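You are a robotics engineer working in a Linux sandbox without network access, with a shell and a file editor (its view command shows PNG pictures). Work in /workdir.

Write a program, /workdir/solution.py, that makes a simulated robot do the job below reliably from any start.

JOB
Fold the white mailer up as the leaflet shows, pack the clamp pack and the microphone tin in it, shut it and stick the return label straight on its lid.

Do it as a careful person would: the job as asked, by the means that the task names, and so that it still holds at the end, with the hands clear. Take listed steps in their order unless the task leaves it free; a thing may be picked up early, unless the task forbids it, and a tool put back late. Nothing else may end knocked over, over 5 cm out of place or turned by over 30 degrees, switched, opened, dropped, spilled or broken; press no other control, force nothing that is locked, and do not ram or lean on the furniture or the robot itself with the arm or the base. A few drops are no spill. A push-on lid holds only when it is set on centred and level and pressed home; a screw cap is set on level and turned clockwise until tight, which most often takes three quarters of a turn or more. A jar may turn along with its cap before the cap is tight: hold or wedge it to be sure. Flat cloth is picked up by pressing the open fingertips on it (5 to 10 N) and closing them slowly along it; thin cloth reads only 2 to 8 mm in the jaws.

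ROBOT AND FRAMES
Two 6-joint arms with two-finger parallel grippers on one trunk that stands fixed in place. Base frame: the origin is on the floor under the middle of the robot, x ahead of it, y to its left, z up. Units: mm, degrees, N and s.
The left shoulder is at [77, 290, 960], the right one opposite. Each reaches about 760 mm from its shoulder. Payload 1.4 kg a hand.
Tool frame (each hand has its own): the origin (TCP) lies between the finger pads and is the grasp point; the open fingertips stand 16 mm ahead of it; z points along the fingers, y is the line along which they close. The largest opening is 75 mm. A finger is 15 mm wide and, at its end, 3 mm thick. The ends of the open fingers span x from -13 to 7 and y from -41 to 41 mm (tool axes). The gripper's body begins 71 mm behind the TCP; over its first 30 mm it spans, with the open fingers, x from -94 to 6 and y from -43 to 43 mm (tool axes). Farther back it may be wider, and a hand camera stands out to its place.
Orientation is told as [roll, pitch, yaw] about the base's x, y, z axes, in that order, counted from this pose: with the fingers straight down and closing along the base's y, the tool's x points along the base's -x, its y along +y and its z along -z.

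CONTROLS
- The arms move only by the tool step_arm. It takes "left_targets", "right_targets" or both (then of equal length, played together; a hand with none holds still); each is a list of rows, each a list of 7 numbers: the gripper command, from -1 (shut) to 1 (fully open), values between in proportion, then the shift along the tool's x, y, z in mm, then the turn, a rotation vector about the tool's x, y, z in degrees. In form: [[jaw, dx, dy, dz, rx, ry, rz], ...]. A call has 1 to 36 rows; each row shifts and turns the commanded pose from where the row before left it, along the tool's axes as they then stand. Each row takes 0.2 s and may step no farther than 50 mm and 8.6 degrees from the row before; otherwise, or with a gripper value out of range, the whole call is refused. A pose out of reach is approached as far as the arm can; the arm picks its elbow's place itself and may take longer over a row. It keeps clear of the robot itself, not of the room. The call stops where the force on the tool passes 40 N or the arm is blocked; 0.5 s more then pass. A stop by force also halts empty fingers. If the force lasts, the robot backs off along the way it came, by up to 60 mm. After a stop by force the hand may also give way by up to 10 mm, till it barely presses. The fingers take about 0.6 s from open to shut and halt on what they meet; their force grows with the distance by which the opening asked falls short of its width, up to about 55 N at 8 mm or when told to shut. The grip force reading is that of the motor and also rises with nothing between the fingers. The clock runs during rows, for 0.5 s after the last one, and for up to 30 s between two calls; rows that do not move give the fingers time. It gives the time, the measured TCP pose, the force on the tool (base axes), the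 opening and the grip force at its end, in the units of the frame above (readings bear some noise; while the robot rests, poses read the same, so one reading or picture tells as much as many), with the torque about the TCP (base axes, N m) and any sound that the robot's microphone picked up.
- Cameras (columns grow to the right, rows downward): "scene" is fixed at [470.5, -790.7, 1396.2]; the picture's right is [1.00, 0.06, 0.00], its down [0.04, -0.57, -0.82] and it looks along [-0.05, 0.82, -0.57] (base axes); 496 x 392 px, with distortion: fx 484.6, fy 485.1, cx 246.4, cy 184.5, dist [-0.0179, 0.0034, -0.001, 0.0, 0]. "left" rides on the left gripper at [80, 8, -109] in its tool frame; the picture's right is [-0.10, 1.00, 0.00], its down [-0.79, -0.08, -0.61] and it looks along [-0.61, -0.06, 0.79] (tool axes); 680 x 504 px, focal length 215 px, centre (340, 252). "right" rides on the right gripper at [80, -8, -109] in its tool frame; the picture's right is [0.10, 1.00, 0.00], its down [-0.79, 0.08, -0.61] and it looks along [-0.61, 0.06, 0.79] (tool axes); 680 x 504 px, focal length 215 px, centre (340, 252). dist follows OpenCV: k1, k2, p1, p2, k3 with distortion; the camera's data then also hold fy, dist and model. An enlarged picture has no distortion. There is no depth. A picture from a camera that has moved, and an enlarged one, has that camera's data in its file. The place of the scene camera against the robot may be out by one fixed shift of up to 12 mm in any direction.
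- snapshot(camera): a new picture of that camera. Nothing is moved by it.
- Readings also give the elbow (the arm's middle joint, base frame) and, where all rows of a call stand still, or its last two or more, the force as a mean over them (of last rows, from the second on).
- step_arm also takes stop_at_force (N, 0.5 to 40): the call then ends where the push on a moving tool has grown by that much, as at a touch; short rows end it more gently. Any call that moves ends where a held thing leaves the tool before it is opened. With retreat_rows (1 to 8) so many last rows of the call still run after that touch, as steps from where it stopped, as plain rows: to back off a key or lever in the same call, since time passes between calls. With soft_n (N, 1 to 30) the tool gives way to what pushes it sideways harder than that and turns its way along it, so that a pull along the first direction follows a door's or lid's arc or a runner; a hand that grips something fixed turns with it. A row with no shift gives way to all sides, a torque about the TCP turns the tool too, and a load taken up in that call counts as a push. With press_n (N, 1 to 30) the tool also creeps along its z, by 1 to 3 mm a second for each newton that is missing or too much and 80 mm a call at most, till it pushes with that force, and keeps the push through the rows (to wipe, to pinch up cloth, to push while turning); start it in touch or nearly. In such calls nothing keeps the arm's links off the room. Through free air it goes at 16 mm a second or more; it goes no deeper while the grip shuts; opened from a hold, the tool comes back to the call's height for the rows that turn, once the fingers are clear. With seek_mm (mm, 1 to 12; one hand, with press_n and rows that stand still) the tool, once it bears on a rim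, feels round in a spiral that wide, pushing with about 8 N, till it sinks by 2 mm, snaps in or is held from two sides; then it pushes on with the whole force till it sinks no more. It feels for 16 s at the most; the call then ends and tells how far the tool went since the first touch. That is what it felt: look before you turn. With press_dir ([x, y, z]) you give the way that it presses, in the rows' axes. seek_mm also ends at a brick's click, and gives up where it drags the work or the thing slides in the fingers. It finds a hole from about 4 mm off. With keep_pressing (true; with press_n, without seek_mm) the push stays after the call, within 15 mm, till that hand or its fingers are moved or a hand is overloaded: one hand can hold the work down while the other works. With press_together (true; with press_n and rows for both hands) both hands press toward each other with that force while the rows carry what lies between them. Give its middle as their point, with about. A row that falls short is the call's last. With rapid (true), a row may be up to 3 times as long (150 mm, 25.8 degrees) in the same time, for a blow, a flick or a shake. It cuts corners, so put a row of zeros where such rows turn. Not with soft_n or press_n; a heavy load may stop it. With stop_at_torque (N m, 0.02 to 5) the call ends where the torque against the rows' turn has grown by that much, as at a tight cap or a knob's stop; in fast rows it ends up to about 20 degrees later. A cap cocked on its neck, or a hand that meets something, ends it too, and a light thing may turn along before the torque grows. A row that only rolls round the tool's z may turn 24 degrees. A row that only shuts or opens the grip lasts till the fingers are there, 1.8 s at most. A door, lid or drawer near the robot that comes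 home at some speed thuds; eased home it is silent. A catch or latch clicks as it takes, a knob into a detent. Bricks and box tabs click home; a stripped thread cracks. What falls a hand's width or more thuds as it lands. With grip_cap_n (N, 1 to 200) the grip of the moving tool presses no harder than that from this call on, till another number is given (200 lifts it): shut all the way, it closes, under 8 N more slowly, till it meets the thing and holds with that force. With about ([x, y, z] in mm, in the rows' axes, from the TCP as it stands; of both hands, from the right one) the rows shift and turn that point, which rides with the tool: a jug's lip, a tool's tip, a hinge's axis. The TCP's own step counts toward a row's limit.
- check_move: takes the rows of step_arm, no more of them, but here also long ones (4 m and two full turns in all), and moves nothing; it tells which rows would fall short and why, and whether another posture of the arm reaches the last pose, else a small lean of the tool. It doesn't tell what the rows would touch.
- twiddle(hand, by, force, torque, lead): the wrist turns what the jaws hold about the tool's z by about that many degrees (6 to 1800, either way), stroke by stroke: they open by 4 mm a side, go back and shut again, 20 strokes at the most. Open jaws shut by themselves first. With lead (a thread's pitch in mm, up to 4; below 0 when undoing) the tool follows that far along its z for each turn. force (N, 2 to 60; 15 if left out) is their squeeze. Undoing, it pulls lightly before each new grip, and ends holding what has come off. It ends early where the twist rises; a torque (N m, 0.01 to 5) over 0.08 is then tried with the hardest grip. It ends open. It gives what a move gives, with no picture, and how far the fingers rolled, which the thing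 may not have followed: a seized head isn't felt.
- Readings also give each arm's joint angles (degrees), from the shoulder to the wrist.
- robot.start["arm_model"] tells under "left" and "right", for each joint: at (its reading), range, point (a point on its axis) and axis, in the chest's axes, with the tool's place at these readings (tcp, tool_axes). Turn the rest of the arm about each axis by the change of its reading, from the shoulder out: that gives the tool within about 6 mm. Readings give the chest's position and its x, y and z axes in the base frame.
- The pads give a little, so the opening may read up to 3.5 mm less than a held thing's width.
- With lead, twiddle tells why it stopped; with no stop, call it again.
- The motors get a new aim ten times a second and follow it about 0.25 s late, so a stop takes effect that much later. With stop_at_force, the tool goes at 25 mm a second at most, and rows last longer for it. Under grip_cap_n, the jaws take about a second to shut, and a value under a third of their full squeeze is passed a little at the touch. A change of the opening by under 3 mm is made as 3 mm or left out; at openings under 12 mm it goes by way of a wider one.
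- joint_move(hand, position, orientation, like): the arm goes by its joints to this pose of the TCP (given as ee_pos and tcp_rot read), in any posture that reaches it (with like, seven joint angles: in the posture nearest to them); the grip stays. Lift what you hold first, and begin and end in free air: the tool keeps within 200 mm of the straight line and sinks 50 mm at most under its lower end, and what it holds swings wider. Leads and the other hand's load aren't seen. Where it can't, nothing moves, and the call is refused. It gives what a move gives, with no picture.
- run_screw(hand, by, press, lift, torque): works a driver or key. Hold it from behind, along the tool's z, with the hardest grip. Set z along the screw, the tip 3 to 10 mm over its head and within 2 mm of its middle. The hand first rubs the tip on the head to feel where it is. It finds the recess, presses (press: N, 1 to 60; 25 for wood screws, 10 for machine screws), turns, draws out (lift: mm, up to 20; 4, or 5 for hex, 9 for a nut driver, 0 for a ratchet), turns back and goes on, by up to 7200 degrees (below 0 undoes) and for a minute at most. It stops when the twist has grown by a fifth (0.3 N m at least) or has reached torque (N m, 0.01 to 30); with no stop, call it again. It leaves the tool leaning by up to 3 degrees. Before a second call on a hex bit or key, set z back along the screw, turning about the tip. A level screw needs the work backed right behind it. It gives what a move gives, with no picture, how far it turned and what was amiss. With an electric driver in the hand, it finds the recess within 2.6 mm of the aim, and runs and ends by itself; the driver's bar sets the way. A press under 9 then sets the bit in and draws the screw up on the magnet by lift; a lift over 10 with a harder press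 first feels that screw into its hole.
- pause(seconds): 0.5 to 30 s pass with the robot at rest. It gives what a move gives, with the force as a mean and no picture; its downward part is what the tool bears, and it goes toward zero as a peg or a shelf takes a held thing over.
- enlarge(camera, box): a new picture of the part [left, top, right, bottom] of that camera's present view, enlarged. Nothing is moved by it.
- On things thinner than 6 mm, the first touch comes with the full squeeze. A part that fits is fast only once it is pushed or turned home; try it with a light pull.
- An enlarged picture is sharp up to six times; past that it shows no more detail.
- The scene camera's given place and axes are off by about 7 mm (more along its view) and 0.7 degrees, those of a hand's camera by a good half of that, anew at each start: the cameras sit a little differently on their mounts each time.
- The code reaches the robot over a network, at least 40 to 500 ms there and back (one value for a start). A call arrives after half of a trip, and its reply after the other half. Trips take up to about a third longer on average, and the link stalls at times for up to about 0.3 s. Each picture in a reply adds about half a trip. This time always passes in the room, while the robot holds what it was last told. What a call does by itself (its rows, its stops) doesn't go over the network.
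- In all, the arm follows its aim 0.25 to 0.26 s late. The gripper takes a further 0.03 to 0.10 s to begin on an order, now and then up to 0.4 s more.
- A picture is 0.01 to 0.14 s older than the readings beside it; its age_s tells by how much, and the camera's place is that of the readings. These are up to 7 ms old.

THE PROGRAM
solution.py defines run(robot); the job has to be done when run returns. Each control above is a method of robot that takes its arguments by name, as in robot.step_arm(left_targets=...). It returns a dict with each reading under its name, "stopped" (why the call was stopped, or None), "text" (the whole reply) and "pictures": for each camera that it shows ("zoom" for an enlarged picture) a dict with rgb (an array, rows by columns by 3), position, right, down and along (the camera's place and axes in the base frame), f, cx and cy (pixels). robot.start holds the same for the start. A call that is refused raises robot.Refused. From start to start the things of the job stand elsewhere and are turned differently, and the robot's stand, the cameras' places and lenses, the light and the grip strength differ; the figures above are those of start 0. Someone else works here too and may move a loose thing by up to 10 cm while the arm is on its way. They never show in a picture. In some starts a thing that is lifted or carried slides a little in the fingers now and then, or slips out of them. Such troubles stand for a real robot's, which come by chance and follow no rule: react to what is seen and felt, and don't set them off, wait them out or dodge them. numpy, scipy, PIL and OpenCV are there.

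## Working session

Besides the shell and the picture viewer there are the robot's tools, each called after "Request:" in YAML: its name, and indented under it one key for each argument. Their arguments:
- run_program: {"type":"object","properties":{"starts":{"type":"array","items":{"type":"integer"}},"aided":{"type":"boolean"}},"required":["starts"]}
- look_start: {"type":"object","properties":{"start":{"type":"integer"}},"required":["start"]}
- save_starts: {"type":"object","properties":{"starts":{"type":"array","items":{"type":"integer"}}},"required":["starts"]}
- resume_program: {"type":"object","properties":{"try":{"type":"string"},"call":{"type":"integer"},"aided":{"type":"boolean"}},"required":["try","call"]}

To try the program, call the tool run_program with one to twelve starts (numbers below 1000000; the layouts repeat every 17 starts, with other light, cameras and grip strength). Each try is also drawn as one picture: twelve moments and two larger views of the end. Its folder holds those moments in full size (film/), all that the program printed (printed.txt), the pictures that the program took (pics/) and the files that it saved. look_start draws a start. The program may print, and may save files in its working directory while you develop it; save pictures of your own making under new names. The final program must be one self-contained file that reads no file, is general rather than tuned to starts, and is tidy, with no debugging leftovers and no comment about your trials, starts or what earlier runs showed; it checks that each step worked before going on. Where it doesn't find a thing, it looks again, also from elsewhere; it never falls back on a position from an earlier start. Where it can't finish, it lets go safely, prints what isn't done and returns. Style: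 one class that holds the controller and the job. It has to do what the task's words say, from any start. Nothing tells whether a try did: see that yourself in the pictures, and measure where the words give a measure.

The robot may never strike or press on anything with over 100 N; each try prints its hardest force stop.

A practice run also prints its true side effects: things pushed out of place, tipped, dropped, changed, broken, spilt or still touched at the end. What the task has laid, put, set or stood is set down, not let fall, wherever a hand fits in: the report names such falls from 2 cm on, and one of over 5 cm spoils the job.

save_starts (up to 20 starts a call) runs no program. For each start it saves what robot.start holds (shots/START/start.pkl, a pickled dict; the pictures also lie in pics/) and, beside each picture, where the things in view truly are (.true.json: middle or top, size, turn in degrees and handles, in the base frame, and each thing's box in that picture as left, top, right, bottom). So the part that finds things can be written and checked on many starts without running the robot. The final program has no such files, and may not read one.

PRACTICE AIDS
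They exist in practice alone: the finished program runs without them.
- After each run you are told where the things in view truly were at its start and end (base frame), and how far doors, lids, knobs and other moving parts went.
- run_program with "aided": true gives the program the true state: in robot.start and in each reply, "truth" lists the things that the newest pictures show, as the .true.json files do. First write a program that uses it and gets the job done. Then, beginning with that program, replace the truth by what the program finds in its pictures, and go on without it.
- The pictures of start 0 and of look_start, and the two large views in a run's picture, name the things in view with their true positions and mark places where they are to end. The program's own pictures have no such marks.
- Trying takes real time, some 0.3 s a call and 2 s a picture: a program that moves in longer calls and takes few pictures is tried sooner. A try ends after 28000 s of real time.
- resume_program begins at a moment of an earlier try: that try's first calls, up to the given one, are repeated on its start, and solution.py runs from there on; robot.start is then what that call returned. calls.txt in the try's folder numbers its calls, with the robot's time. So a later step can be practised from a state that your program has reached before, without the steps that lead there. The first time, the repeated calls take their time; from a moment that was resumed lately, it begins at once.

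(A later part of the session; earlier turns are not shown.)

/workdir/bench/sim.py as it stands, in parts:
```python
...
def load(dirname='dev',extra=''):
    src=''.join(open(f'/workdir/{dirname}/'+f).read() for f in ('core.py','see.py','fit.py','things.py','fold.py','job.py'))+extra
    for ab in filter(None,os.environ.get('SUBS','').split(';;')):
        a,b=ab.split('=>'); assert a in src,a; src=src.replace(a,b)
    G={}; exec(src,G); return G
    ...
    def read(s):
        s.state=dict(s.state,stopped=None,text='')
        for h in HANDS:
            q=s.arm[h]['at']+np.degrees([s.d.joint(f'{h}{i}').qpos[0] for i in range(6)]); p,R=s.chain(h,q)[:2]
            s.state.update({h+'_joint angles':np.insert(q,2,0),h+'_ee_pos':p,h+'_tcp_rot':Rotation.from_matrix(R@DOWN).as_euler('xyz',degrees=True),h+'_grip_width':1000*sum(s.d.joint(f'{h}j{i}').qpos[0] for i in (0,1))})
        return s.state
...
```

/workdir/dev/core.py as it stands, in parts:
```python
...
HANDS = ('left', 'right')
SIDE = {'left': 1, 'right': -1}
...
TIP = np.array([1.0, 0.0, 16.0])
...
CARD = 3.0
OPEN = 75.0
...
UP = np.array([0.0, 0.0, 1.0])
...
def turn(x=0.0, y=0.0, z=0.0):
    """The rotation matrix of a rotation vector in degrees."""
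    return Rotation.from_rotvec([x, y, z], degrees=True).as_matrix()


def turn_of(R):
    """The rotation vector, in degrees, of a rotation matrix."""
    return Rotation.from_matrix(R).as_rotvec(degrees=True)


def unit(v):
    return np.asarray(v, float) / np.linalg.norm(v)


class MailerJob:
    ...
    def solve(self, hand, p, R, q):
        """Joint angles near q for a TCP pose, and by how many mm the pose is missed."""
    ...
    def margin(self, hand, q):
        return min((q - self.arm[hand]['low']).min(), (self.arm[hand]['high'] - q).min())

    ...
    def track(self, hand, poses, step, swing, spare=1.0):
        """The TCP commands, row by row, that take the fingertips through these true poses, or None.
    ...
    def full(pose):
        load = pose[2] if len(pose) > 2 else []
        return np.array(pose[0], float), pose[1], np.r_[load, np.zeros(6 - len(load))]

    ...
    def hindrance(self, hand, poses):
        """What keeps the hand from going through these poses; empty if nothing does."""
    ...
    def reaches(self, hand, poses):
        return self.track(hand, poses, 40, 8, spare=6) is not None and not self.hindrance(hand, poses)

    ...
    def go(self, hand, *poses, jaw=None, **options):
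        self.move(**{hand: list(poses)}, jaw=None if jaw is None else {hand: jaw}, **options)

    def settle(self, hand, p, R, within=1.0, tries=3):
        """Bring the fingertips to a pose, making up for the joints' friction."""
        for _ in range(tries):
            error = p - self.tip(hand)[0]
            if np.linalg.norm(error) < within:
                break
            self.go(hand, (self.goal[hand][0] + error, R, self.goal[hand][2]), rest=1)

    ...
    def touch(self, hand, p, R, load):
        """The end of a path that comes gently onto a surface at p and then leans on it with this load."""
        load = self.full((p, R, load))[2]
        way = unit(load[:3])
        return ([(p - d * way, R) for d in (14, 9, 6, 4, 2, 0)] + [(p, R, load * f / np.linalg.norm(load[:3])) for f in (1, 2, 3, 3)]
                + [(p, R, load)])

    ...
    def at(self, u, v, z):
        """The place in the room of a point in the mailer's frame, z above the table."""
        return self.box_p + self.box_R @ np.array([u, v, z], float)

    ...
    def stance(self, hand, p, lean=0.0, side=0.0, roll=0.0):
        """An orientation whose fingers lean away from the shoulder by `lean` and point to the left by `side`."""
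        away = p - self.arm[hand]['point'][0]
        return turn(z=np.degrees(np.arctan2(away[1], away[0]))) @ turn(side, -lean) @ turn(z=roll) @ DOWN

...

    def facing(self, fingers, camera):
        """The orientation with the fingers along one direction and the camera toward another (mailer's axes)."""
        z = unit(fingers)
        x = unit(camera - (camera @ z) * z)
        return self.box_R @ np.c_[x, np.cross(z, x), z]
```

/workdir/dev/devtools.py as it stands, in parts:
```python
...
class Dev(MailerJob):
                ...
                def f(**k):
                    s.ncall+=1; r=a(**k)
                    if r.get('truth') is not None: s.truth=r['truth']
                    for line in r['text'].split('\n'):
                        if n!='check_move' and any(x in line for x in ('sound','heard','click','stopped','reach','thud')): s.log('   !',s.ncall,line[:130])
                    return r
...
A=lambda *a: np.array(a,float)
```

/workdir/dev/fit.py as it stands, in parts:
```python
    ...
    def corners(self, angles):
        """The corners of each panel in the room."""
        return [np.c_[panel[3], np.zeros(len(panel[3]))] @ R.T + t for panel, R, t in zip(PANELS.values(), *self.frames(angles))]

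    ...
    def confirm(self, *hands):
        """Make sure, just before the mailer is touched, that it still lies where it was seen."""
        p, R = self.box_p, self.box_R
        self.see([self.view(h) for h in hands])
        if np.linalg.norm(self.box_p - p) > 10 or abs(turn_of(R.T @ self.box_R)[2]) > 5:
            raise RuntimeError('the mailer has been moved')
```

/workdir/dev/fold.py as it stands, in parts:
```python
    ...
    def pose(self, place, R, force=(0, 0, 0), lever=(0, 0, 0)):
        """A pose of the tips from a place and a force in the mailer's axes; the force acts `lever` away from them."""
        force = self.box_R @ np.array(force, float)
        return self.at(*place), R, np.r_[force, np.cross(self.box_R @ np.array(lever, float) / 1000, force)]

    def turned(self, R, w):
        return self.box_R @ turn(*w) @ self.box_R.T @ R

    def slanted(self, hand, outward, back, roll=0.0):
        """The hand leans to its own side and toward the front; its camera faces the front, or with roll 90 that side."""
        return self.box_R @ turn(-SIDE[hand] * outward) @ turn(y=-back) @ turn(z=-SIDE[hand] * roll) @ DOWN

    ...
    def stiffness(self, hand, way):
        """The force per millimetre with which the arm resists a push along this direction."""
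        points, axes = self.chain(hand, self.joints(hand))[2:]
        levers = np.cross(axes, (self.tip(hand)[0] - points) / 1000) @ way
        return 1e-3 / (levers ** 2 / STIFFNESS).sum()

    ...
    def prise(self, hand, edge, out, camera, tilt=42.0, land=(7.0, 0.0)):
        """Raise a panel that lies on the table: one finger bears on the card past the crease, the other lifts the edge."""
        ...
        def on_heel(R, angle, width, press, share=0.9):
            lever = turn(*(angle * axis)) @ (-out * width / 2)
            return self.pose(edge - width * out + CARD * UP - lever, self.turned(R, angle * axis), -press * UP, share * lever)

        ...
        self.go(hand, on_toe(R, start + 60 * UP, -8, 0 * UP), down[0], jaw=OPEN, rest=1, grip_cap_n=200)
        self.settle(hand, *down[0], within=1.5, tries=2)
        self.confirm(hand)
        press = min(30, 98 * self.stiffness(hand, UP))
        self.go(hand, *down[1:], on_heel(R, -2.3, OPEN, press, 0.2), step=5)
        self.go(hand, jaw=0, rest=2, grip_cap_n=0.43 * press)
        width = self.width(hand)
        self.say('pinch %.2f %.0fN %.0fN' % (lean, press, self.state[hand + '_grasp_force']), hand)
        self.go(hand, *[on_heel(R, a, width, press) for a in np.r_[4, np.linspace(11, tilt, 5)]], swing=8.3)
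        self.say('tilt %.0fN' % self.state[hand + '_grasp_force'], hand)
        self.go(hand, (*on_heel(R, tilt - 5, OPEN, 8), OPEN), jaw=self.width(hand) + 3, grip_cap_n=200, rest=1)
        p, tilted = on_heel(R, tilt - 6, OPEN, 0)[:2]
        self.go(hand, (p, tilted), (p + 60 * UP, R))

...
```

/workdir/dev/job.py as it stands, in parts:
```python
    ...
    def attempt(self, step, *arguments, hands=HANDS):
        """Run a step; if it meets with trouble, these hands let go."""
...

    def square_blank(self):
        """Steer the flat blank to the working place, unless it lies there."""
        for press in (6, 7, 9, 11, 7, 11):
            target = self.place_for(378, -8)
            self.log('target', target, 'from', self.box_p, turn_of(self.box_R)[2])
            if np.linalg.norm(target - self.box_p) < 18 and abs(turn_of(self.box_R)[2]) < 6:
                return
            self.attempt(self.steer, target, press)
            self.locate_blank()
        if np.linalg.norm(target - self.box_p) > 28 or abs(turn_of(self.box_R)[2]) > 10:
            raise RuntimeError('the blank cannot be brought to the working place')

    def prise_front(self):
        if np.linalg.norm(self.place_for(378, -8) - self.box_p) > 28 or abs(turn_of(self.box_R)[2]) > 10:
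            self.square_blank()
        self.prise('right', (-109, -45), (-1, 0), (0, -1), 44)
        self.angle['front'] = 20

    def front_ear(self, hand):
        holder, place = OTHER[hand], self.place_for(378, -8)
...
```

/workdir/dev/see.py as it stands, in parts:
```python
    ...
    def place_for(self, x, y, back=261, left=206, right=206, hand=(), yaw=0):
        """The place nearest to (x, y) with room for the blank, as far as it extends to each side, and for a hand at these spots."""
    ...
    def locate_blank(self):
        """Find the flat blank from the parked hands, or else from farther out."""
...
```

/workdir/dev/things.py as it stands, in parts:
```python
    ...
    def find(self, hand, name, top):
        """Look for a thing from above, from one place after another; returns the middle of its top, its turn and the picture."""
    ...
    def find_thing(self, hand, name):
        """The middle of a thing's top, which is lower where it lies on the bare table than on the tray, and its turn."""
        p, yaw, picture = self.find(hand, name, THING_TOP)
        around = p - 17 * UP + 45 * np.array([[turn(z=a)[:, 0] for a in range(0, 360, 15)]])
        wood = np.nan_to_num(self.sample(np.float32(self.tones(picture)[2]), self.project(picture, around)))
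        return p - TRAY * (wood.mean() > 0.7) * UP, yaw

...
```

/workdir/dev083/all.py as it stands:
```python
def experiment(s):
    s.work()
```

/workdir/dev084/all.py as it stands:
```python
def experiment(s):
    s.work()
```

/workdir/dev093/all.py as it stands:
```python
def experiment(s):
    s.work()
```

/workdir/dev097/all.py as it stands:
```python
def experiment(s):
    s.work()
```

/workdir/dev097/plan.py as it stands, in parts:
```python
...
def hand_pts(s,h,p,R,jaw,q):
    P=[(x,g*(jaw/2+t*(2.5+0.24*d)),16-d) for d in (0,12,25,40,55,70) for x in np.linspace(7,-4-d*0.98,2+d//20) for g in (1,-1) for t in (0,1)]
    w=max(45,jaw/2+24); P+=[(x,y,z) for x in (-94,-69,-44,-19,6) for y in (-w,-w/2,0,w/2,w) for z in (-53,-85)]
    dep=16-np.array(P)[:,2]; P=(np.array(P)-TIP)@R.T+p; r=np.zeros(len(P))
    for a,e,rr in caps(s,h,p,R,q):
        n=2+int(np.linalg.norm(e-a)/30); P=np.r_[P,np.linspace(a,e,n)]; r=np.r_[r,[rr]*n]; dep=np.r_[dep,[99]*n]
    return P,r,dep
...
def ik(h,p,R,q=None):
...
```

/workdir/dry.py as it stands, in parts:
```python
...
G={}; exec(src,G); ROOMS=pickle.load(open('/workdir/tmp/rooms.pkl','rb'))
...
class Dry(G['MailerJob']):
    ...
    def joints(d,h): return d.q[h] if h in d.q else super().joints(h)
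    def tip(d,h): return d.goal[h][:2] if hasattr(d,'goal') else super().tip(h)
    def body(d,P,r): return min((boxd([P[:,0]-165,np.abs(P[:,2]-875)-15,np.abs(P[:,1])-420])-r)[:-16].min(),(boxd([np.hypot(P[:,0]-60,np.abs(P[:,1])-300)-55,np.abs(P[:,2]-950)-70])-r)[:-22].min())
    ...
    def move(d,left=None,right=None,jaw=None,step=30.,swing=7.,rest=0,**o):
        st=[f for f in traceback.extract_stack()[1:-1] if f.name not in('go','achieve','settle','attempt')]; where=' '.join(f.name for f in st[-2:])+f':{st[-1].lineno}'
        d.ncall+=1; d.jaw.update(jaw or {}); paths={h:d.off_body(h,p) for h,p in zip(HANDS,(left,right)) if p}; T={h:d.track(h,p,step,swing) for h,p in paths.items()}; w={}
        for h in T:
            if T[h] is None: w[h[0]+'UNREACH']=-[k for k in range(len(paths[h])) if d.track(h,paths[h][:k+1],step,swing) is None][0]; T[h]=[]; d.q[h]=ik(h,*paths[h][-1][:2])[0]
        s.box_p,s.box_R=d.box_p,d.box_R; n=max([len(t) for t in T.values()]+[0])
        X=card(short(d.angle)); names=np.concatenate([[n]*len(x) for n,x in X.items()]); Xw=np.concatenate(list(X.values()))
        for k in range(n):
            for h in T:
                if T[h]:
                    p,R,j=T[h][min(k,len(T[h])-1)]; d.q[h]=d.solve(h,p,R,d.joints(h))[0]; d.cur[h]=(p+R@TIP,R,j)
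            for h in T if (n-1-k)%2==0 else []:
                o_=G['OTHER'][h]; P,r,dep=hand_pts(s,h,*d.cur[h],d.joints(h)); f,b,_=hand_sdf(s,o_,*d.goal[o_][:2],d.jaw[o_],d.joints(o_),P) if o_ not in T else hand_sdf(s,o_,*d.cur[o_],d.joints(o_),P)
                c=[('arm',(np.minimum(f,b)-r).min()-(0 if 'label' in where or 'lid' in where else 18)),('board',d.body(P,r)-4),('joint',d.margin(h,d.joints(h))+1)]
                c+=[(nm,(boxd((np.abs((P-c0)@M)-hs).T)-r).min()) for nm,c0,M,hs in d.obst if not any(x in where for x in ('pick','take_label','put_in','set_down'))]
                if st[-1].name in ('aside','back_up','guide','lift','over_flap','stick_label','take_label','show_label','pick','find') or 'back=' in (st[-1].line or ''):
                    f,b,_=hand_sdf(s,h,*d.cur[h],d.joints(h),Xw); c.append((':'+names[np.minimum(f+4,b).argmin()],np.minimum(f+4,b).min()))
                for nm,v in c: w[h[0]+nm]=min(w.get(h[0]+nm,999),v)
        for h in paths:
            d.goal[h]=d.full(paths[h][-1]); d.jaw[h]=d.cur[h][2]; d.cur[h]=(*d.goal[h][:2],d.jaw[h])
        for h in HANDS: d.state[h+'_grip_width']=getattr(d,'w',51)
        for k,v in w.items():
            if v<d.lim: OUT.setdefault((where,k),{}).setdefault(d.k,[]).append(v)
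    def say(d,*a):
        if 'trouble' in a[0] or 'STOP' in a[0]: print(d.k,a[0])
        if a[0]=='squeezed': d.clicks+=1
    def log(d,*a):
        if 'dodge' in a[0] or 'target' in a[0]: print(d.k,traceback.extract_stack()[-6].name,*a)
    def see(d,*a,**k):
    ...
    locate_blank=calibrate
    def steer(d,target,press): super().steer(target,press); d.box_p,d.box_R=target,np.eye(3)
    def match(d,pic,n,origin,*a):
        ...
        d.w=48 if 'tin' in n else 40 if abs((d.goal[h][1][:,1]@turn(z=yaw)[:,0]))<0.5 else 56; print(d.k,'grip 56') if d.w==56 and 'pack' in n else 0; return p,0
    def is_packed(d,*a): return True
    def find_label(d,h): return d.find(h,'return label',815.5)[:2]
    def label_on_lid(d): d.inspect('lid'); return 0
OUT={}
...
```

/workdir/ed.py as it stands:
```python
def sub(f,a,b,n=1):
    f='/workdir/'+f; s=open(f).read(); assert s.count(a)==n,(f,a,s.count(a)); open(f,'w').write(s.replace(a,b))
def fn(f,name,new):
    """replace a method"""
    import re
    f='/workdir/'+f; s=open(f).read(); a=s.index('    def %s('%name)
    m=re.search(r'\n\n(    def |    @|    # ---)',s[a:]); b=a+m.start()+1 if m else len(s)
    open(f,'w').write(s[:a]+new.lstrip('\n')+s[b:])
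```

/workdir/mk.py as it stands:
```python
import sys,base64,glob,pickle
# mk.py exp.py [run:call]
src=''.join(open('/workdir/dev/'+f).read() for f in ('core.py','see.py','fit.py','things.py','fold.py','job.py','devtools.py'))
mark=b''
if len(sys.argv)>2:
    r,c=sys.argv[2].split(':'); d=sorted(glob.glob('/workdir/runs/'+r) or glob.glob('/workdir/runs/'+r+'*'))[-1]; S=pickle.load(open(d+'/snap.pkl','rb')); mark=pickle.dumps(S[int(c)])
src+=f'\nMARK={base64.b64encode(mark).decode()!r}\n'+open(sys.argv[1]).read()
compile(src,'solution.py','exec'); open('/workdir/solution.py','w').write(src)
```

```bash
cd /workdir && cat > tmp/p1.py <<'EOF'
from ed import *
fn('dev/fold.py','steer','''
    def cage(self, hand, diagonal, route, press):
        """The poses in which a fingertip comes down, feels its way into a corner of the blank and leads it along a route, or None."""
        flip = SIDE[hand] * np.array([diagonal, 1, 0])
        places = [self.at(*(flip * c)) for c in ((72, 150, 0), (70, 140, 0), (68, 132, 0), (62, 131, 0))]
        places += [p + R @ (flip * [56, 130, 0]) for p, R in route]
        for lean, roll in product((5, 12, -8, 20, -20, 28, 36, 44), (0, -80 * SIDE[hand], 80 * SIDE[hand])):
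            poses = [(p + UP, self.stance(hand, p, lean, 0, roll), press * np.r_[0.55 * unit(p - last - 1e-3 * UP)[:2], -1])
                     for p, last in zip(places, places[:1] + places)]
            poses = [(poses[0][0] + z * UP, poses[0][1]) for z in (90, 16)] + poses
            if self.reaches(hand, poses + [(poses[-1][0] + 70 * UP, poses[-1][1])]):
                return poses
        return None

    def steer(self, target, heading, press):
        """Slide the flat blank to a place and a heading, caged between two fingertips in opposite corners."""
        swing = turn_of(self.box_R)[2] - heading
        route, better = self.route(target, np.clip(swing, -60, 60)), 1 if (swing > 0) == (abs(swing) > 12) else -1
        for share, diagonal in product((1, 2, 3), (better, -better)):
            poses = {h: self.cage(h, diagonal, route[:1 + len(route) // share], press) for h in HANDS}
            if all(poses.values()):
                break
        else:
            raise RuntimeError('the corners of the blank are out of reach')
        self.log('   diagonal', diagonal, better, share)
        self.move(**{h: poses[h][:2] for h in HANDS}, jaw=dict.fromkeys(HANDS, 0), rest=1)
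        for h in HANDS:
            self.settle(h, *poses[h][1], within=2.5)
        self.confirm(*HANDS)
        self.move(**{h: self.touch(h, *poses[h][2]) + poses[h][3:] for h in HANDS}, rest=1)
        for _ in range(2):
            self.say('steered', *HANDS)
            lag = {h: (poses[h][-1][0] - self.tip(h)[0]) * [1, 1, 0] for h in HANDS}
            if 4 < max(map(np.linalg.norm, lag.values())) < 45:
                self.move(**{h: [(self.goal[h][0] + lag[h], *poses[h][-1][1:])] for h in HANDS}, step=8, rest=1)
        self.move(**{h: [(self.tip(h)[0] + z * UP, self.goal[h][1]) for z in (0, 12, 70)] for h in HANDS}, rest=1)
''')
fn('dev/job.py','square_blank','''
    def working_place(self):
        """A place and a heading for the flat blank; where it has to lie close to the robot, a turn makes room for the right hand."""
        for heading in (0, 12, 22):
            place = self.place_for(378, -8, yaw=heading)
            if place[0] + 2 * heading > 355:
                break
        return place, heading

    def lies_at(self, place, heading, slack):
        return np.linalg.norm(place - self.box_p) < slack and abs(turn_of(self.box_R)[2] - heading) < slack / 3

    def place_blank(self):
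        """Steer the flat blank to the working place, unless it lies there."""
        for press in (6, 7, 9, 11, 7, 11):
            self.log('target', self.working_place(), 'from', self.box_p, turn_of(self.box_R)[2])
            if self.lies_at(*self.working_place(), 18):
                return
            self.attempt(self.steer, *self.working_place(), press)
            self.locate_blank()
        if not self.lies_at(*self.working_place(), 30):
            raise RuntimeError('the blank cannot be brought to the working place')
''')
fn('dev/job.py','prise_front','''
    def prise_front(self):
        if not self.lies_at(*self.working_place(), 30):
            self.place_blank()
        self.prise('right', (-109, -45), (-1, 0), (0, -1), 44)
        self.angle['front'] = 20
''')
sub('dev/job.py','self.square_blank()','self.place_blank()')
sub('dev/fold.py',"""        self.go(hand, *[on_heel(R, a, width, press) for a in np.r_[4,""","""        if width < 55:
            raise RuntimeError('the fingers have slid over the edge')
        self.go(hand, *[on_heel(R, a, width, press) for a in np.r_[4,""")
sub('dry.py',"def steer(d,target,press): super().steer(target,press); d.box_p,d.box_R=target,np.eye(3)","def steer(d,target,heading,press): super().steer(target,heading,press); d.box_p,d.box_R=target,turn(z=heading)")
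sub('dry.py',"if 'dodge' in a[0] or 'target' in a[0]","if 'dodge' in a[0] or 'target' in a[0] or 'diagonal' in a[0]")
EOF
python3 tmp/p1.py 2>&1 || PYTHONPATH=. python3 tmp/p1.py; time python3 dry.py 10,16 4
```

```text
10 <module> target (array([366.,  -8., 740.]), 12) from [249.  96. 740.] -14.999999999999998
10 fold_up    diagonal -1 -1 1
10 <module> target (array([366.,  -8., 740.]), 12) from [366.  -8. 740.] 12.000000000000002
trouble: the fingers have slid over the edge
10 trouble in prise_front: the fingers have slid over the edge
trouble: the fingers have slid over the edge
10 trouble in prise_front: the fingers have slid over the edge
trouble: the fingers have slid over the edge
10 trouble in prise_front: the fingers have slid over the edge
trouble: the fingers have slid over the edge
10 trouble in prise_front: the fingers have slid over the edge
trouble: the fingers have slid over the edge
10 trouble in prise_front: the fingers have slid over the edge
trouble: the fingers have slid over the edge
10 trouble in prise_front: the fingers have slid over the edge
Stopped: the front is not folded. Not done: fold the mailer up, pack the clamp pack, pack the microphone tin, shut the mailer, stick the label on.
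10 STOPPED the front is not folded
16 <module> target (array([327.,   1., 740.]), 22) from [272.   2. 740.] 23.0
16 fold_up    diagonal 1 -1 1
16 <module> target (array([327.,   1., 740.]), 22) from [327.   1. 740.] 21.999999999999996
16 prise_front    dodge right 3
16 prise_front    dodge right 3
trouble: the fingers have slid over the edge
16 trouble in prise_front: the fingers have slid over the edge
16 prise_front    dodge right 3
16 prise_front    dodge right 3
trouble: the fingers have slid over the edge
16 trouble in prise_front: the fingers have slid over the edge
16 prise_front    dodge right 3
16 prise_front    dodge right 3
trouble: the fingers have slid over the edge
16 trouble in prise_front: the fingers have slid over the edge
16 prise_front    dodge right 3
16 prise_front    dodge right 3
trouble: the fingers have slid over the edge
16 trouble in prise_front: the fingers have slid over the edge
16 prise_front    dodge right 3
16 prise_front    dodge right 3
trouble: the fingers have slid over the edge
16 trouble in prise_front: the fingers have slid over the edge
16 prise_front    dodge right 3
16 prise_front    dodge right 3
trouble: the fingers have slid over the edge
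16 trouble in prise_front: the fingers have slid over the edge
Stopped: the front is not folded. Not done: fold the mailer up, pack the clamp pack, pack the microphone tin, shut the mailer, stick the label on.
16 STOPPED the front is not folded
fold_up let_go:1557 lUNREACH 10:0 16:0
inspect aside:884 lUNREACH 16:0
real	0m12.245s
user	0m11.723s
sys	0m0.261s
```

```bash
cd /workdir && sed -i "s/getattr(d,'w',51)/getattr(d,'w',60)/" dry.py && python3 dry.py 10,16 4 && python3 mk.py dev/all.py
```

```text
10 <module> target (array([366.,  -8., 740.]), 12) from [249.  96. 740.] -14.999999999999998
10 fold_up    diagonal -1 -1 1
10 <module> target (array([366.,  -8., 740.]), 12) from [366.  -8. 740.] 12.000000000000002
10 front_ear    dodge right 3
10 front_ear    dodge left 3
10 roll_side    dodge left 15
10 roll_side    dodge left 18
10 roll_side    dodge left 12
10 attempt    dodge left 6
10 ERR 'rgb' ['put_in:1390', 'pick:1356', 'find_thing:835', 'tones:504']
16 <module> target (array([327.,   1., 740.]), 22) from [272.   2. 740.] 23.0
16 fold_up    diagonal 1 -1 1
16 <module> target (array([327.,   1., 740.]), 22) from [327.   1. 740.] 21.999999999999996
16 prise_front    dodge right 3
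16 prise_front    dodge right 3
16 front_ear    dodge right 6
16 front_ear    dodge left 6
16 ERR 'rgb' ['put_in:1390', 'pick:1356', 'find_thing:835', 'tones:504']
raise_front sweep:902 rarm 10:-1 16:-4
fold_up raise_front:1017 rarm 10:-9 16:-11
fold_up raise_front:1017 rfeeder 10:3
fold_up raise_front:1021 rfeeder 10:3
fold_up raise_front:1023 rarm 10:-8 16:-8
raise_front lift:923 larm 10:-7 16:-8
raise_front lift:923 l:Lo 10:-3 16:-3
raise_front lift:923 l:base 10:-0
back_ear crease_ear:1120 larm 10:1 16:1
back_ear crease_ear:1115 rfeeder 10:3
back_ear crease_ear:1116 rfeeder 10:-2 16:2
back_ear crease_ear:1120 rarm 10:1 16:1
prise_front prise:993 rUNREACH 16:-5
prise_front prise:995 rUNREACH 16:0
fold_up raise_front:1012 rarm 16:3
back_ear crease_ear:1114 rfeeder 16:3
```

```bash
cd /workdir && cat > tmp/t5.py <<'EOF'
import sys
sys.argv=['dry.py','16','4']
src=open('/workdir/dry.py').read().split('OUT={}')[0]
exec(src); OUT={}
d=Dry(16); hand='right'; UP=G['UP']; OPEN=75.; CARD=3.
def poses(d,lean,v,tilt,press):
    edge,out,camera=A(-109,v,0),A(-1,0,0),A(0,-1,0); axis=np.cross(out,UP)
    def on_toe(R, place, angle, force):
        lever = turn(*(angle * axis)) @ (out * OPEN / 2)
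        return d.pose(place - lever, d.turned(R, angle * axis), force, lever)
    def on_heel(R, angle, width, press, share=0.9):
        lever = turn(*(angle * axis)) @ (-out * width / 2)
        return d.pose(edge - width * out + CARD * UP - lever, d.turned(R, angle * axis), -press * UP, share * lever)
    R=d.facing(-lean*camera-UP,camera); start=edge+7*out
    return [on_toe(R,start,-8,-4*UP),on_toe(R,edge-2*out,-8,-4*UP-out),on_heel(R,-2.3,OPEN,press,0.2),on_heel(R,11,68,press),on_heel(R,tilt,68,press)]
for x,y,yaw in ((315,-14,0),(315,-14,12),(318,-18,17),(321,-23,22),(327,1,22),(366,-11,12),(378,-8,0)):
    d.box_p,d.box_R=A(x,y,740),turn(z=yaw)
    for lean in (0.45,0.35,0.25,0.15):
        o=''
        P=poses(d,lean,-45,44,28); d.q[hand]=ik(hand,*P[0][:2])[0]; d.goal[hand]=d.full(P[0][:2])
        for k,p in enumerate(P):
            T=d.track(hand,[p],40,8)
            if T is None: o+=' UNREACH'; continue
            pp,R,j=T[-1]; q=d.solve(hand,pp,R,d.joints(hand))[0]
            o+=' b%.0f m%.0f(j%d)'%(d.body(*hand_pts(s,hand,pp+R@TIP,R,70,q)[:2]),d.margin(hand,q),np.minimum(q-d.arm[hand]['low'],d.arm[hand]['high']-q).argmin())
        print(x,y,yaw,lean,o)
EOF
python3 tmp/t5.py
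```

```text
315 -14 0 0.45  b1 m28(j2) b4 m30(j2) b12 m30(j2) b22 m40(j2) b129 m44(j3)
315 -14 0 0.35  b4 m33(j2) b6 m34(j2) b16 m34(j2) b25 m45(j2) b131 m41(j3)
315 -14 0 0.25  b9 m38(j2) b11 m39(j2) b20 m39(j2) b30 m50(j2) b133 m38(j3)
315 -14 0 0.15  b15 m43(j2) b17 m45(j2) b24 m45(j2) b36 m55(j2) b135 m35(j3)
315 -14 12 0.45  b-1 m28(j2) b8 m31(j2) b24 m32(j2) b24 m45(j2) b137 m35(j3)
315 -14 12 0.35  b3 m32(j2) b6 m34(j2) b26 m35(j2) b25 m48(j2) b137 m33(j3)
315 -14 12 0.25  b8 m35(j2) b9 m37(j2) b28 m39(j2) b27 m52(j2) b137 m31(j3)
315 -14 12 0.15  b15 m40(j2) b15 m42(j2) b30 m43(j2) b30 m56(j3) b137 m29(j3)
318 -18 17 0.45  b1 m29(j2) b14 m32(j2) b22 m33(j2) b30 m48(j2) b143 m31(j3)
318 -18 17 0.35  b2 m32(j2) b12 m34(j2) b24 m36(j2) b29 m50(j2) b142 m30(j3)
318 -18 17 0.25  b8 m35(j2) b12 m37(j2) b28 m39(j2) b29 m53(j2) b141 m28(j3)
318 -18 17 0.15  b14 m38(j2) b15 m40(j2) b33 m42(j2) b31 m54(j3) b140 m27(j3)
321 -23 22 0.45  b9 m31(j2) b22 m33(j2) b19 m35(j2) b38 m45(j5) b150 m27(j3)
321 -23 22 0.35  b5 m32(j2) b18 m35(j2) b22 m37(j2) b35 m47(j5) b148 m27(j3)
321 -23 22 0.25  b7 m34(j2) b16 m37(j2) b25 m39(j2) b32 m49(j5) b146 m26(j3)
321 -23 22 0.15  b14 m37(j2) b18 m39(j2) b31 m42(j2) b32 m51(j5) UNREACH
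327 1 22 0.45  b15 m35(j2) b27 m38(j2) b25 m40(j2) b44 m48(j5) b155 m24(j3)
327 1 22 0.35  b11 m37(j2) b24 m40(j2) b27 m42(j2) b41 m49(j5) UNREACH
327 1 22 0.25  b11 m40(j2) b22 m42(j2) b31 m44(j2) b40 m51(j5) UNREACH
327 1 22 0.15  b15 m43(j2) b22 m45(j2) b36 m47(j2) b40 m50(j3) UNREACH
366 -11 12 0.45  b45 m39(j2) b59 m41(j2) b43 m43(j2) b73 m54(j3) b186 m23(j3)
366 -11 12 0.35  b44 m41(j2) b57 m44(j2) b44 m45(j2) b72 m53(j3) UNREACH
366 -11 12 0.25  b43 m44(j2) b56 m47(j2) b47 m48(j2) b73 m51(j3) UNREACH
366 -11 12 0.15  b44 m48(j2) b57 m50(j2) b52 m52(j2) b74 m49(j3) UNREACH
378 -8 0 0.45  b53 m40(j2) b67 m42(j2) b53 m42(j2) b75 m55(j2) b190 m31(j3)
378 -8 0 0.35  b54 m44(j2) b68 m46(j2) b57 m47(j2) b79 m57(j3) b192 m27(j3)
378 -8 0 0.25  b56 m49(j2) b70 m50(j2) b62 m51(j2) b85 m54(j3) b195 m24(j3)
378 -8 0 0.15  b60 m54(j2) b72 m56(j2) b69 m57(j2) b90 m51(j3) UNREACH
```

```bash
cd /workdir && cat > dev/e52.py <<'EOF'
def poses(d,lean,v,tilt,press,land=-8):
    edge,out,camera=A(-109,v,0),A(-1,0,0),A(0,-1,0); axis=np.cross(out,UP)
    def on_toe(R, place, angle, force):
        lever = turn(*(angle * axis)) @ (out * OPEN / 2)
        return d.pose(place - lever, d.turned(R, angle * axis), force, lever)
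    def on_heel(R, angle, width, press, share=0.9):
        lever = turn(*(angle * axis)) @ (-out * width / 2)
        return d.pose(edge - width * out + CARD * UP - lever, d.turned(R, angle * axis), -press * UP, share * lever)
    R=d.facing(-lean*camera-UP,camera); start=edge+7*out
    return [on_toe(R,start+60*UP,land,0*UP),on_toe(R,start,land,-4*UP),on_toe(R,edge-2*out,land,-4*UP-out),on_heel(R,-2.3,OPEN,press,0.2),on_heel(R,11,68,press),on_heel(R,38,68,press),on_heel(R,44,68,press)]
def experiment(s):
    hand='right'
    for x,y,yaw in ((311,-14,0),(315,-14,12),(318,-18,17),(321,-23,22),(321,-23,30),(366,-11,12)):
        s.box_p,s.box_R=A(x,y,740),turn(z=yaw)
        for v in (-45,-62):
            o=f'{x} {y} {yaw} v{v}:'
            for lean in (0.45,0.35,0.25,0.15):
                o+='  %.2f '%lean
                for p in poses(s,lean,v,44,28):
                    h=s.hindrance(hand,[p]); o+='.' if not h else 'R' if h=='out of reach' else 'B' if 'body' in h else '?'
            s.log(o)
EOF
python3 mk.py dev/e52.py 101_start186:141 && echo ok
```

```text
ok
```

Request:
resume_program:
  try: "101_start186"
  call: 141
  aided: true

```text
start 186: the program ran to its end; ended at 169 s after 321 calls; force stops 0; side effects: none; picture: runs/106_start186/film.png
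truly, at the start (base frame, mm): white mailer middle [272.0, 2.0, 741.0], turned -67.0 degrees; clamp pack middle [346.0, 419.0, 752.0], turned 162.0 degrees; white mailer inside top [276.0, 4.0, 743.0], turned -67.0 degrees; microphone tin middle [310.0, 330.0, 752.0], turned 158.0 degrees; return label middle [298.0, -301.0, 815.0], turned -88.0 degrees; white mailer front wall middle [199.0, -29.0, 741.0], turned to 0.0 degrees (shut 90.0, open 0.0); white mailer right outer wall middle [317.0, -101.0, 741.0], turned to -0.0 degrees (shut 90.0, open 0.0); white mailer back wall middle [346.0, 34.0, 741.0], turned to -0.0 degrees (shut 90.0, open 0.0); white mailer right front ear middle [241.0, -123.0, 741.0], turned to -0.0 degrees (shut 90.0, open 0.0); white mailer right back ear middle [385.0, -60.0, 741.0], turned to 0.0 degrees (shut 90.0, open 0.0); white mailer right wall top middle [329.0, -130.0, 741.0], turned to -0.0 degrees (shut 90.0, open 0.0); loan tray middle [328.0, 375.0, 744.0], turned 158.0 degrees; white mailer left outer wall middle [228.0, 105.0, 741.0], turned to -0.0 degrees (shut 90.0, open 0.0); white mailer left back ear middle [304.0, 127.0, 741.0], turned to 0.0 degrees (shut 90.0, open 0.0); white mailer left inner wall middle [203.0, 163.0, 741.0], turned to -0.0 degrees (shut 90.0, open 0.0); white mailer left lid wing middle [381.0, 150.0, 741.0], turned to 0.0 degrees (shut 90.0, open 0.0)
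truly, at the end (base frame, mm): white mailer middle [322.0, -22.0, 742.0], turned -91.0 degrees; clamp pack middle [346.0, 419.0, 752.0], turned 162.0 degrees; white mailer inside top [326.0, -22.0, 743.0], turned -91.0 degrees; microphone tin middle [310.0, 330.0, 752.0], turned 158.0 degrees; return label middle [298.0, -301.0, 815.0], turned -88.0 degrees; label feeder middle [338.0, -299.0, 777.0], turned -88.0 degrees; loan tray middle [328.0, 375.0, 744.0], turned 158.0 degrees; white mailer right inner wall middle [319.0, -196.0, 742.0], turned to 0.0 degrees (shut 90.0, open 0.0); white mailer right wall top middle [319.0, -165.0, 742.0], turned to 0.0 degrees (shut 90.0, open 0.0); white mailer left inner wall middle [325.0, 153.0, 742.0], turned to 0.0 degrees (shut 90.0, open 0.0); white mailer right outer wall middle [320.0, -134.0, 742.0], turned to 0.0 degrees (shut 90.0, open 0.0); white mailer right front ear middle [241.0, -123.0, 742.0], turned to 0.0 degrees (shut 90.0, open 0.0); white mailer left wall top middle [324.0, 122.0, 742.0], turned to 0.0 degrees (shut 90.0, open 0.0); white mailer left outer wall middle [323.0, 90.0, 742.0], turned to 0.0 degrees (shut 90.0, open 0.0); white mailer left front ear middle [245.0, 82.0, 742.0], turned to 0.0 degrees (shut 90.0, open 0.0); white mailer right back ear middle [398.0, -125.0, 742.0], turned to 0.0 degrees (shut 90.0, open 0.0)
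truly, parts that move: white mailer front wall turns from 90 (shut) to 0 (open) degrees: 0 at the start, 0 to 0 on the way, 0 at the end; white mailer right outer wall turns from 90 (shut) to 0 (open) degrees: -0 at the start, -0 to -0 on the way, 0 at the end; white mailer back wall turns from 90 (shut) to 0 (open) degrees: -0 at the start, -0 to -0 on the way, -0 at the end; white mailer right front ear turns from 90 (shut) to 0 (open) degrees: -0 at the start, -0 to -0 on the way, 0 at the end; white mailer right back ear turns from 90 (shut) to 0 (open) degrees: 0 at the start, 0 to 0 on the way, 0 at the end; white mailer right wall top turns from 90 (shut) to 0 (open) degrees: -0 at the start, -0 to -0 on the way, 0 at the end; white mailer left outer wall turns from 90 (shut) to 0 (open) degrees: -0 at the start, -0 to -0 on the way, 0 at the end; white mailer left back ear turns from 90 (shut) to 0 (open) degrees: 0 at the start, 0 to 0 on the way, 0 at the end
```

```bash
cd /workdir && cat runs/106_start186/lines.txt; python3 - <<'EOF'
import pickle,glob
d=pickle.load(open(sorted(glob.glob('/workdir/shots/*/start.pkl'))[0],'rb'))
print(d['arm_model']['right']['range'])
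EOF
```

```text
311 -14 0 v-45:  0.45 ...B...  0.35 .......  0.25 .......  0.15 .......
311 -14 0 v-62:  0.45 ...B...  0.35 ...B...  0.25 .......  0.15 .......
315 -14 12 v-45:  0.45 .......  0.35 .......  0.25 .......  0.15 .......
315 -14 12 v-62:  0.45 .......  0.35 .......  0.25 .......  0.15 .......
318 -18 17 v-45:  0.45 .......  0.35 .......  0.25 .......  0.15 .......
318 -18 17 v-62:  0.45 .......  0.35 .......  0.25 .......  0.15 .......
321 -23 22 v-45:  0.45 .......  0.35 .......  0.25 .......  0.15 ......R
321 -23 22 v-62:  0.45 .......  0.35 .......  0.25 .......  0.15 .......
321 -23 30 v-45:  0.45 ......R  0.35 ......R  0.25 ......R  0.15 ......R
321 -23 30 v-62:  0.45 ......R  0.35 ......R  0.25 ......R  0.15 ......R
366 -11 12 v-45:  0.45 .......  0.35 ......R  0.25 ......R  0.15 ......R
366 -11 12 v-62:  0.45 .......  0.35 ......R  0.25 ......R  0.15 ......R
[[-148.0, 173.0], [-88.0, 118.0], [0.0, 0.0], [2.0, 175.0], [-88.0, 88.0], [2.0, 178.0], [-118.0, 118.0]]
```

```bash
cd /workdir && cat > tmp/p2.py <<'EOF'
from ed import *
fn('dev/fold.py','prise','''
    def prise(self, hand):
        """Raise the front wall off the table: one finger, the heel, bears on the base while the other, the toe, lifts the edge."""
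        def on_toe(R, u, angle, force, z=0.0):
            lever = turn(y=angle) @ [-OPEN / 2, 0, 0]
            return self.pose([u, SIDE[hand] * 45, z] - lever, self.turned(R, (0, angle, 0)), force, lever)

        def on_heel(R, angle, width, press, share=0.9):
            lever = turn(y=angle) @ [width / 2, 0, 0]
            return self.pose([width - 109, SIDE[hand] * 45, CARD] - lever, self.turned(R, (0, angle, 0)), -press * UP, share * lever)

        for tilt, lean in product((44, 40, 36), (19, 24, 14, 9)):
            R = self.slanted(hand, lean, 0, 90)
            down = self.touch(hand, *on_toe(R, -116, -8, -4 * UP)) + [on_toe(R, -107, a, (1, 0, -f)) for a, f in ((-8, 4), (-3, 6))]
            if not self.hindrance(hand, down + [on_heel(R, -2.3, OPEN, 28, 0.2), on_heel(R, tilt + 1, 66, 28), on_heel(R, tilt - 3, OPEN, 0)]):
                break
        self.go(hand, on_toe(R, -116, -8, 0 * UP, 60), down[0], jaw=OPEN, rest=1, grip_cap_n=200)
        self.settle(hand, *down[0], within=1.5, tries=2)
        self.confirm(hand)
        press = min(30, 98 * self.stiffness(hand, UP))
        self.go(hand, *down[1:], on_heel(R, -2.3, OPEN, press, 0.2), step=5)
        self.go(hand, jaw=0, rest=2, grip_cap_n=0.43 * press)
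        width = self.width(hand)
        self.say('pinch %d %d %.0fN %.0fN' % (tilt, lean, press, self.state[hand + '_grasp_force']), hand)
        if width < 55:
            raise RuntimeError('the finger has slid over the edge')
        self.go(hand, *[on_heel(R, a, width, press) for a in np.r_[4, np.linspace(11, tilt, 5)]], swing=8.3)
        self.say('tilt %.0fN' % self.state[hand + '_grasp_force'], hand)
        self.go(hand, (*on_heel(R, tilt - 5, OPEN, 8), OPEN), jaw=self.width(hand) + 3, grip_cap_n=200, rest=1)
        p, tilted = on_heel(R, tilt - 6, OPEN, 0)[:2]
        self.go(hand, (p, tilted), (p + 60 * UP, R))
''')
sub('dev/job.py',"self.prise('right', (-109, -45), (-1, 0), (0, -1), 44)","self.prise('right')")
s=open('/workdir/dev/core.py').read(); a=s.index('\n    def facing('); open('/workdir/dev/core.py','w').write(s[:a])
sub('dry.py',"    def is_packed(d,*a): return True","    def is_packed(d,*a): return True\n    def find_thing(d,h,n): return d.find(h,n,760.5)[:2]")
EOF
PYTHONPATH=. python3 tmp/p2.py; grep -n facing dev/{core,see,fit,things,fold,job}.py; tail -3 dev/core.py; python3 dry.py 10,16,0 0 && python3 mk.py dev/all.py
```

```text
dev/core.py:399:            facing = (((-R.T @ t)[:2] - rim) * normal).sum(1) > 0
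dev/core.py:400:            P = np.c_[rim, np.where(facing, 0.0, CARD)]
        for h in HANDS:
            self.goal[h] = self.full(self.tip(h))
        self.survey([view[0] for view in fitting] + [self.look(h) for h in HANDS])
10 <module> target (array([366.,  -8., 740.]), 12) from [249.  96. 740.] -14.999999999999998
10 fold_up    diagonal -1 -1 1
10 <module> target (array([366.,  -8., 740.]), 12) from [366.  -8. 740.] 12.000000000000002
10 front_ear    dodge right 3
10 front_ear    dodge left 3
10 roll_side    dodge left 15
10 roll_side    dodge left 18
10 roll_side    dodge left 12
10 attempt    dodge left 6
10 ERR 'Dry' object has no attribute 'peek' ['label:1513', 'attempt:1551', 'stick_label:1468', 'take_label:1435']
16 <module> target (array([327.,   1., 740.]), 22) from [272.   2. 740.] 23.0
16 fold_up    diagonal 1 -1 1
16 <module> target (array([327.,   1., 740.]), 22) from [327.   1. 740.] 21.999999999999996
16 front_ear    dodge right 6
16 front_ear    dodge left 6
16 ERR 'Dry' object has no attribute 'peek' ['label:1513', 'attempt:1551', 'stick_label:1468', 'take_label:1435']
0 <module> target (array([378.,  -8., 740.]), 0) from [432.  -7. 740.] -31.0
0 fold_up    diagonal -1 -1 1
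0 <module> target (array([378.,  -8., 740.]), 0) from [378.  -8. 740.] 0.0
0 ERR 'Dry' object has no attribute 'peek' ['label:1513', 'attempt:1551', 'stick_label:1468', 'take_label:1435']
raise_front sweep:896 rarm 10:-1 16:-4 0:-1
fold_up raise_front:1006 rarm 10:-9 16:-11 0:-9
fold_up raise_front:1012 rarm 10:-8 16:-8 0:-7
raise_front lift:917 larm 10:-7 16:-8 0:-7
raise_front lift:917 l:Lo 10:-3 16:-3 0:-3
raise_front lift:917 l:base 10:-0 0:-1
back_ear crease_ear:1105 rfeeder 10:-2
crease_flap crease:1251 rarm 10:-2 16:-2 0:-2
crease_flap crease:1253 rarm 10:-2 16:-2 0:-2
shut back_up:1281 l:Lo 10:-5 16:-5 0:-5
fold_flap guide:318 r:flap 10:-6 16:-6 0:-6
lead_in guide:318 r:lid 10:-0 16:-0 0:-0
press_lid lift:917 l:lid 10:-1 16:-1 0:-1
front_ear fold_ear:1090 rarm 0:-3
front_ear fold_ear:1090 larm 0:-3
```

```bash
cd /workdir && sed -i '/self.peek(hand)  # dev/d' dev/job.py && python3 dry.py 10 -3 | tail -12 && python3 mk.py dev/all.py
```

```text
10 front_ear    dodge right 3
10 front_ear    dodge left 3
10 roll_side    dodge left 15
10 roll_side    dodge left 18
10 roll_side    dodge left 12
10 attempt    dodge left 6
fold_up raise_front:1006 rarm 10:-9
fold_up raise_front:1012 rarm 10:-8
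raise_front lift:917 larm 10:-7
raise_front lift:917 l:Lo 10:-3
shut back_up:1281 l:Lo 10:-5
fold_flap guide:318 r:flap 10:-6
```

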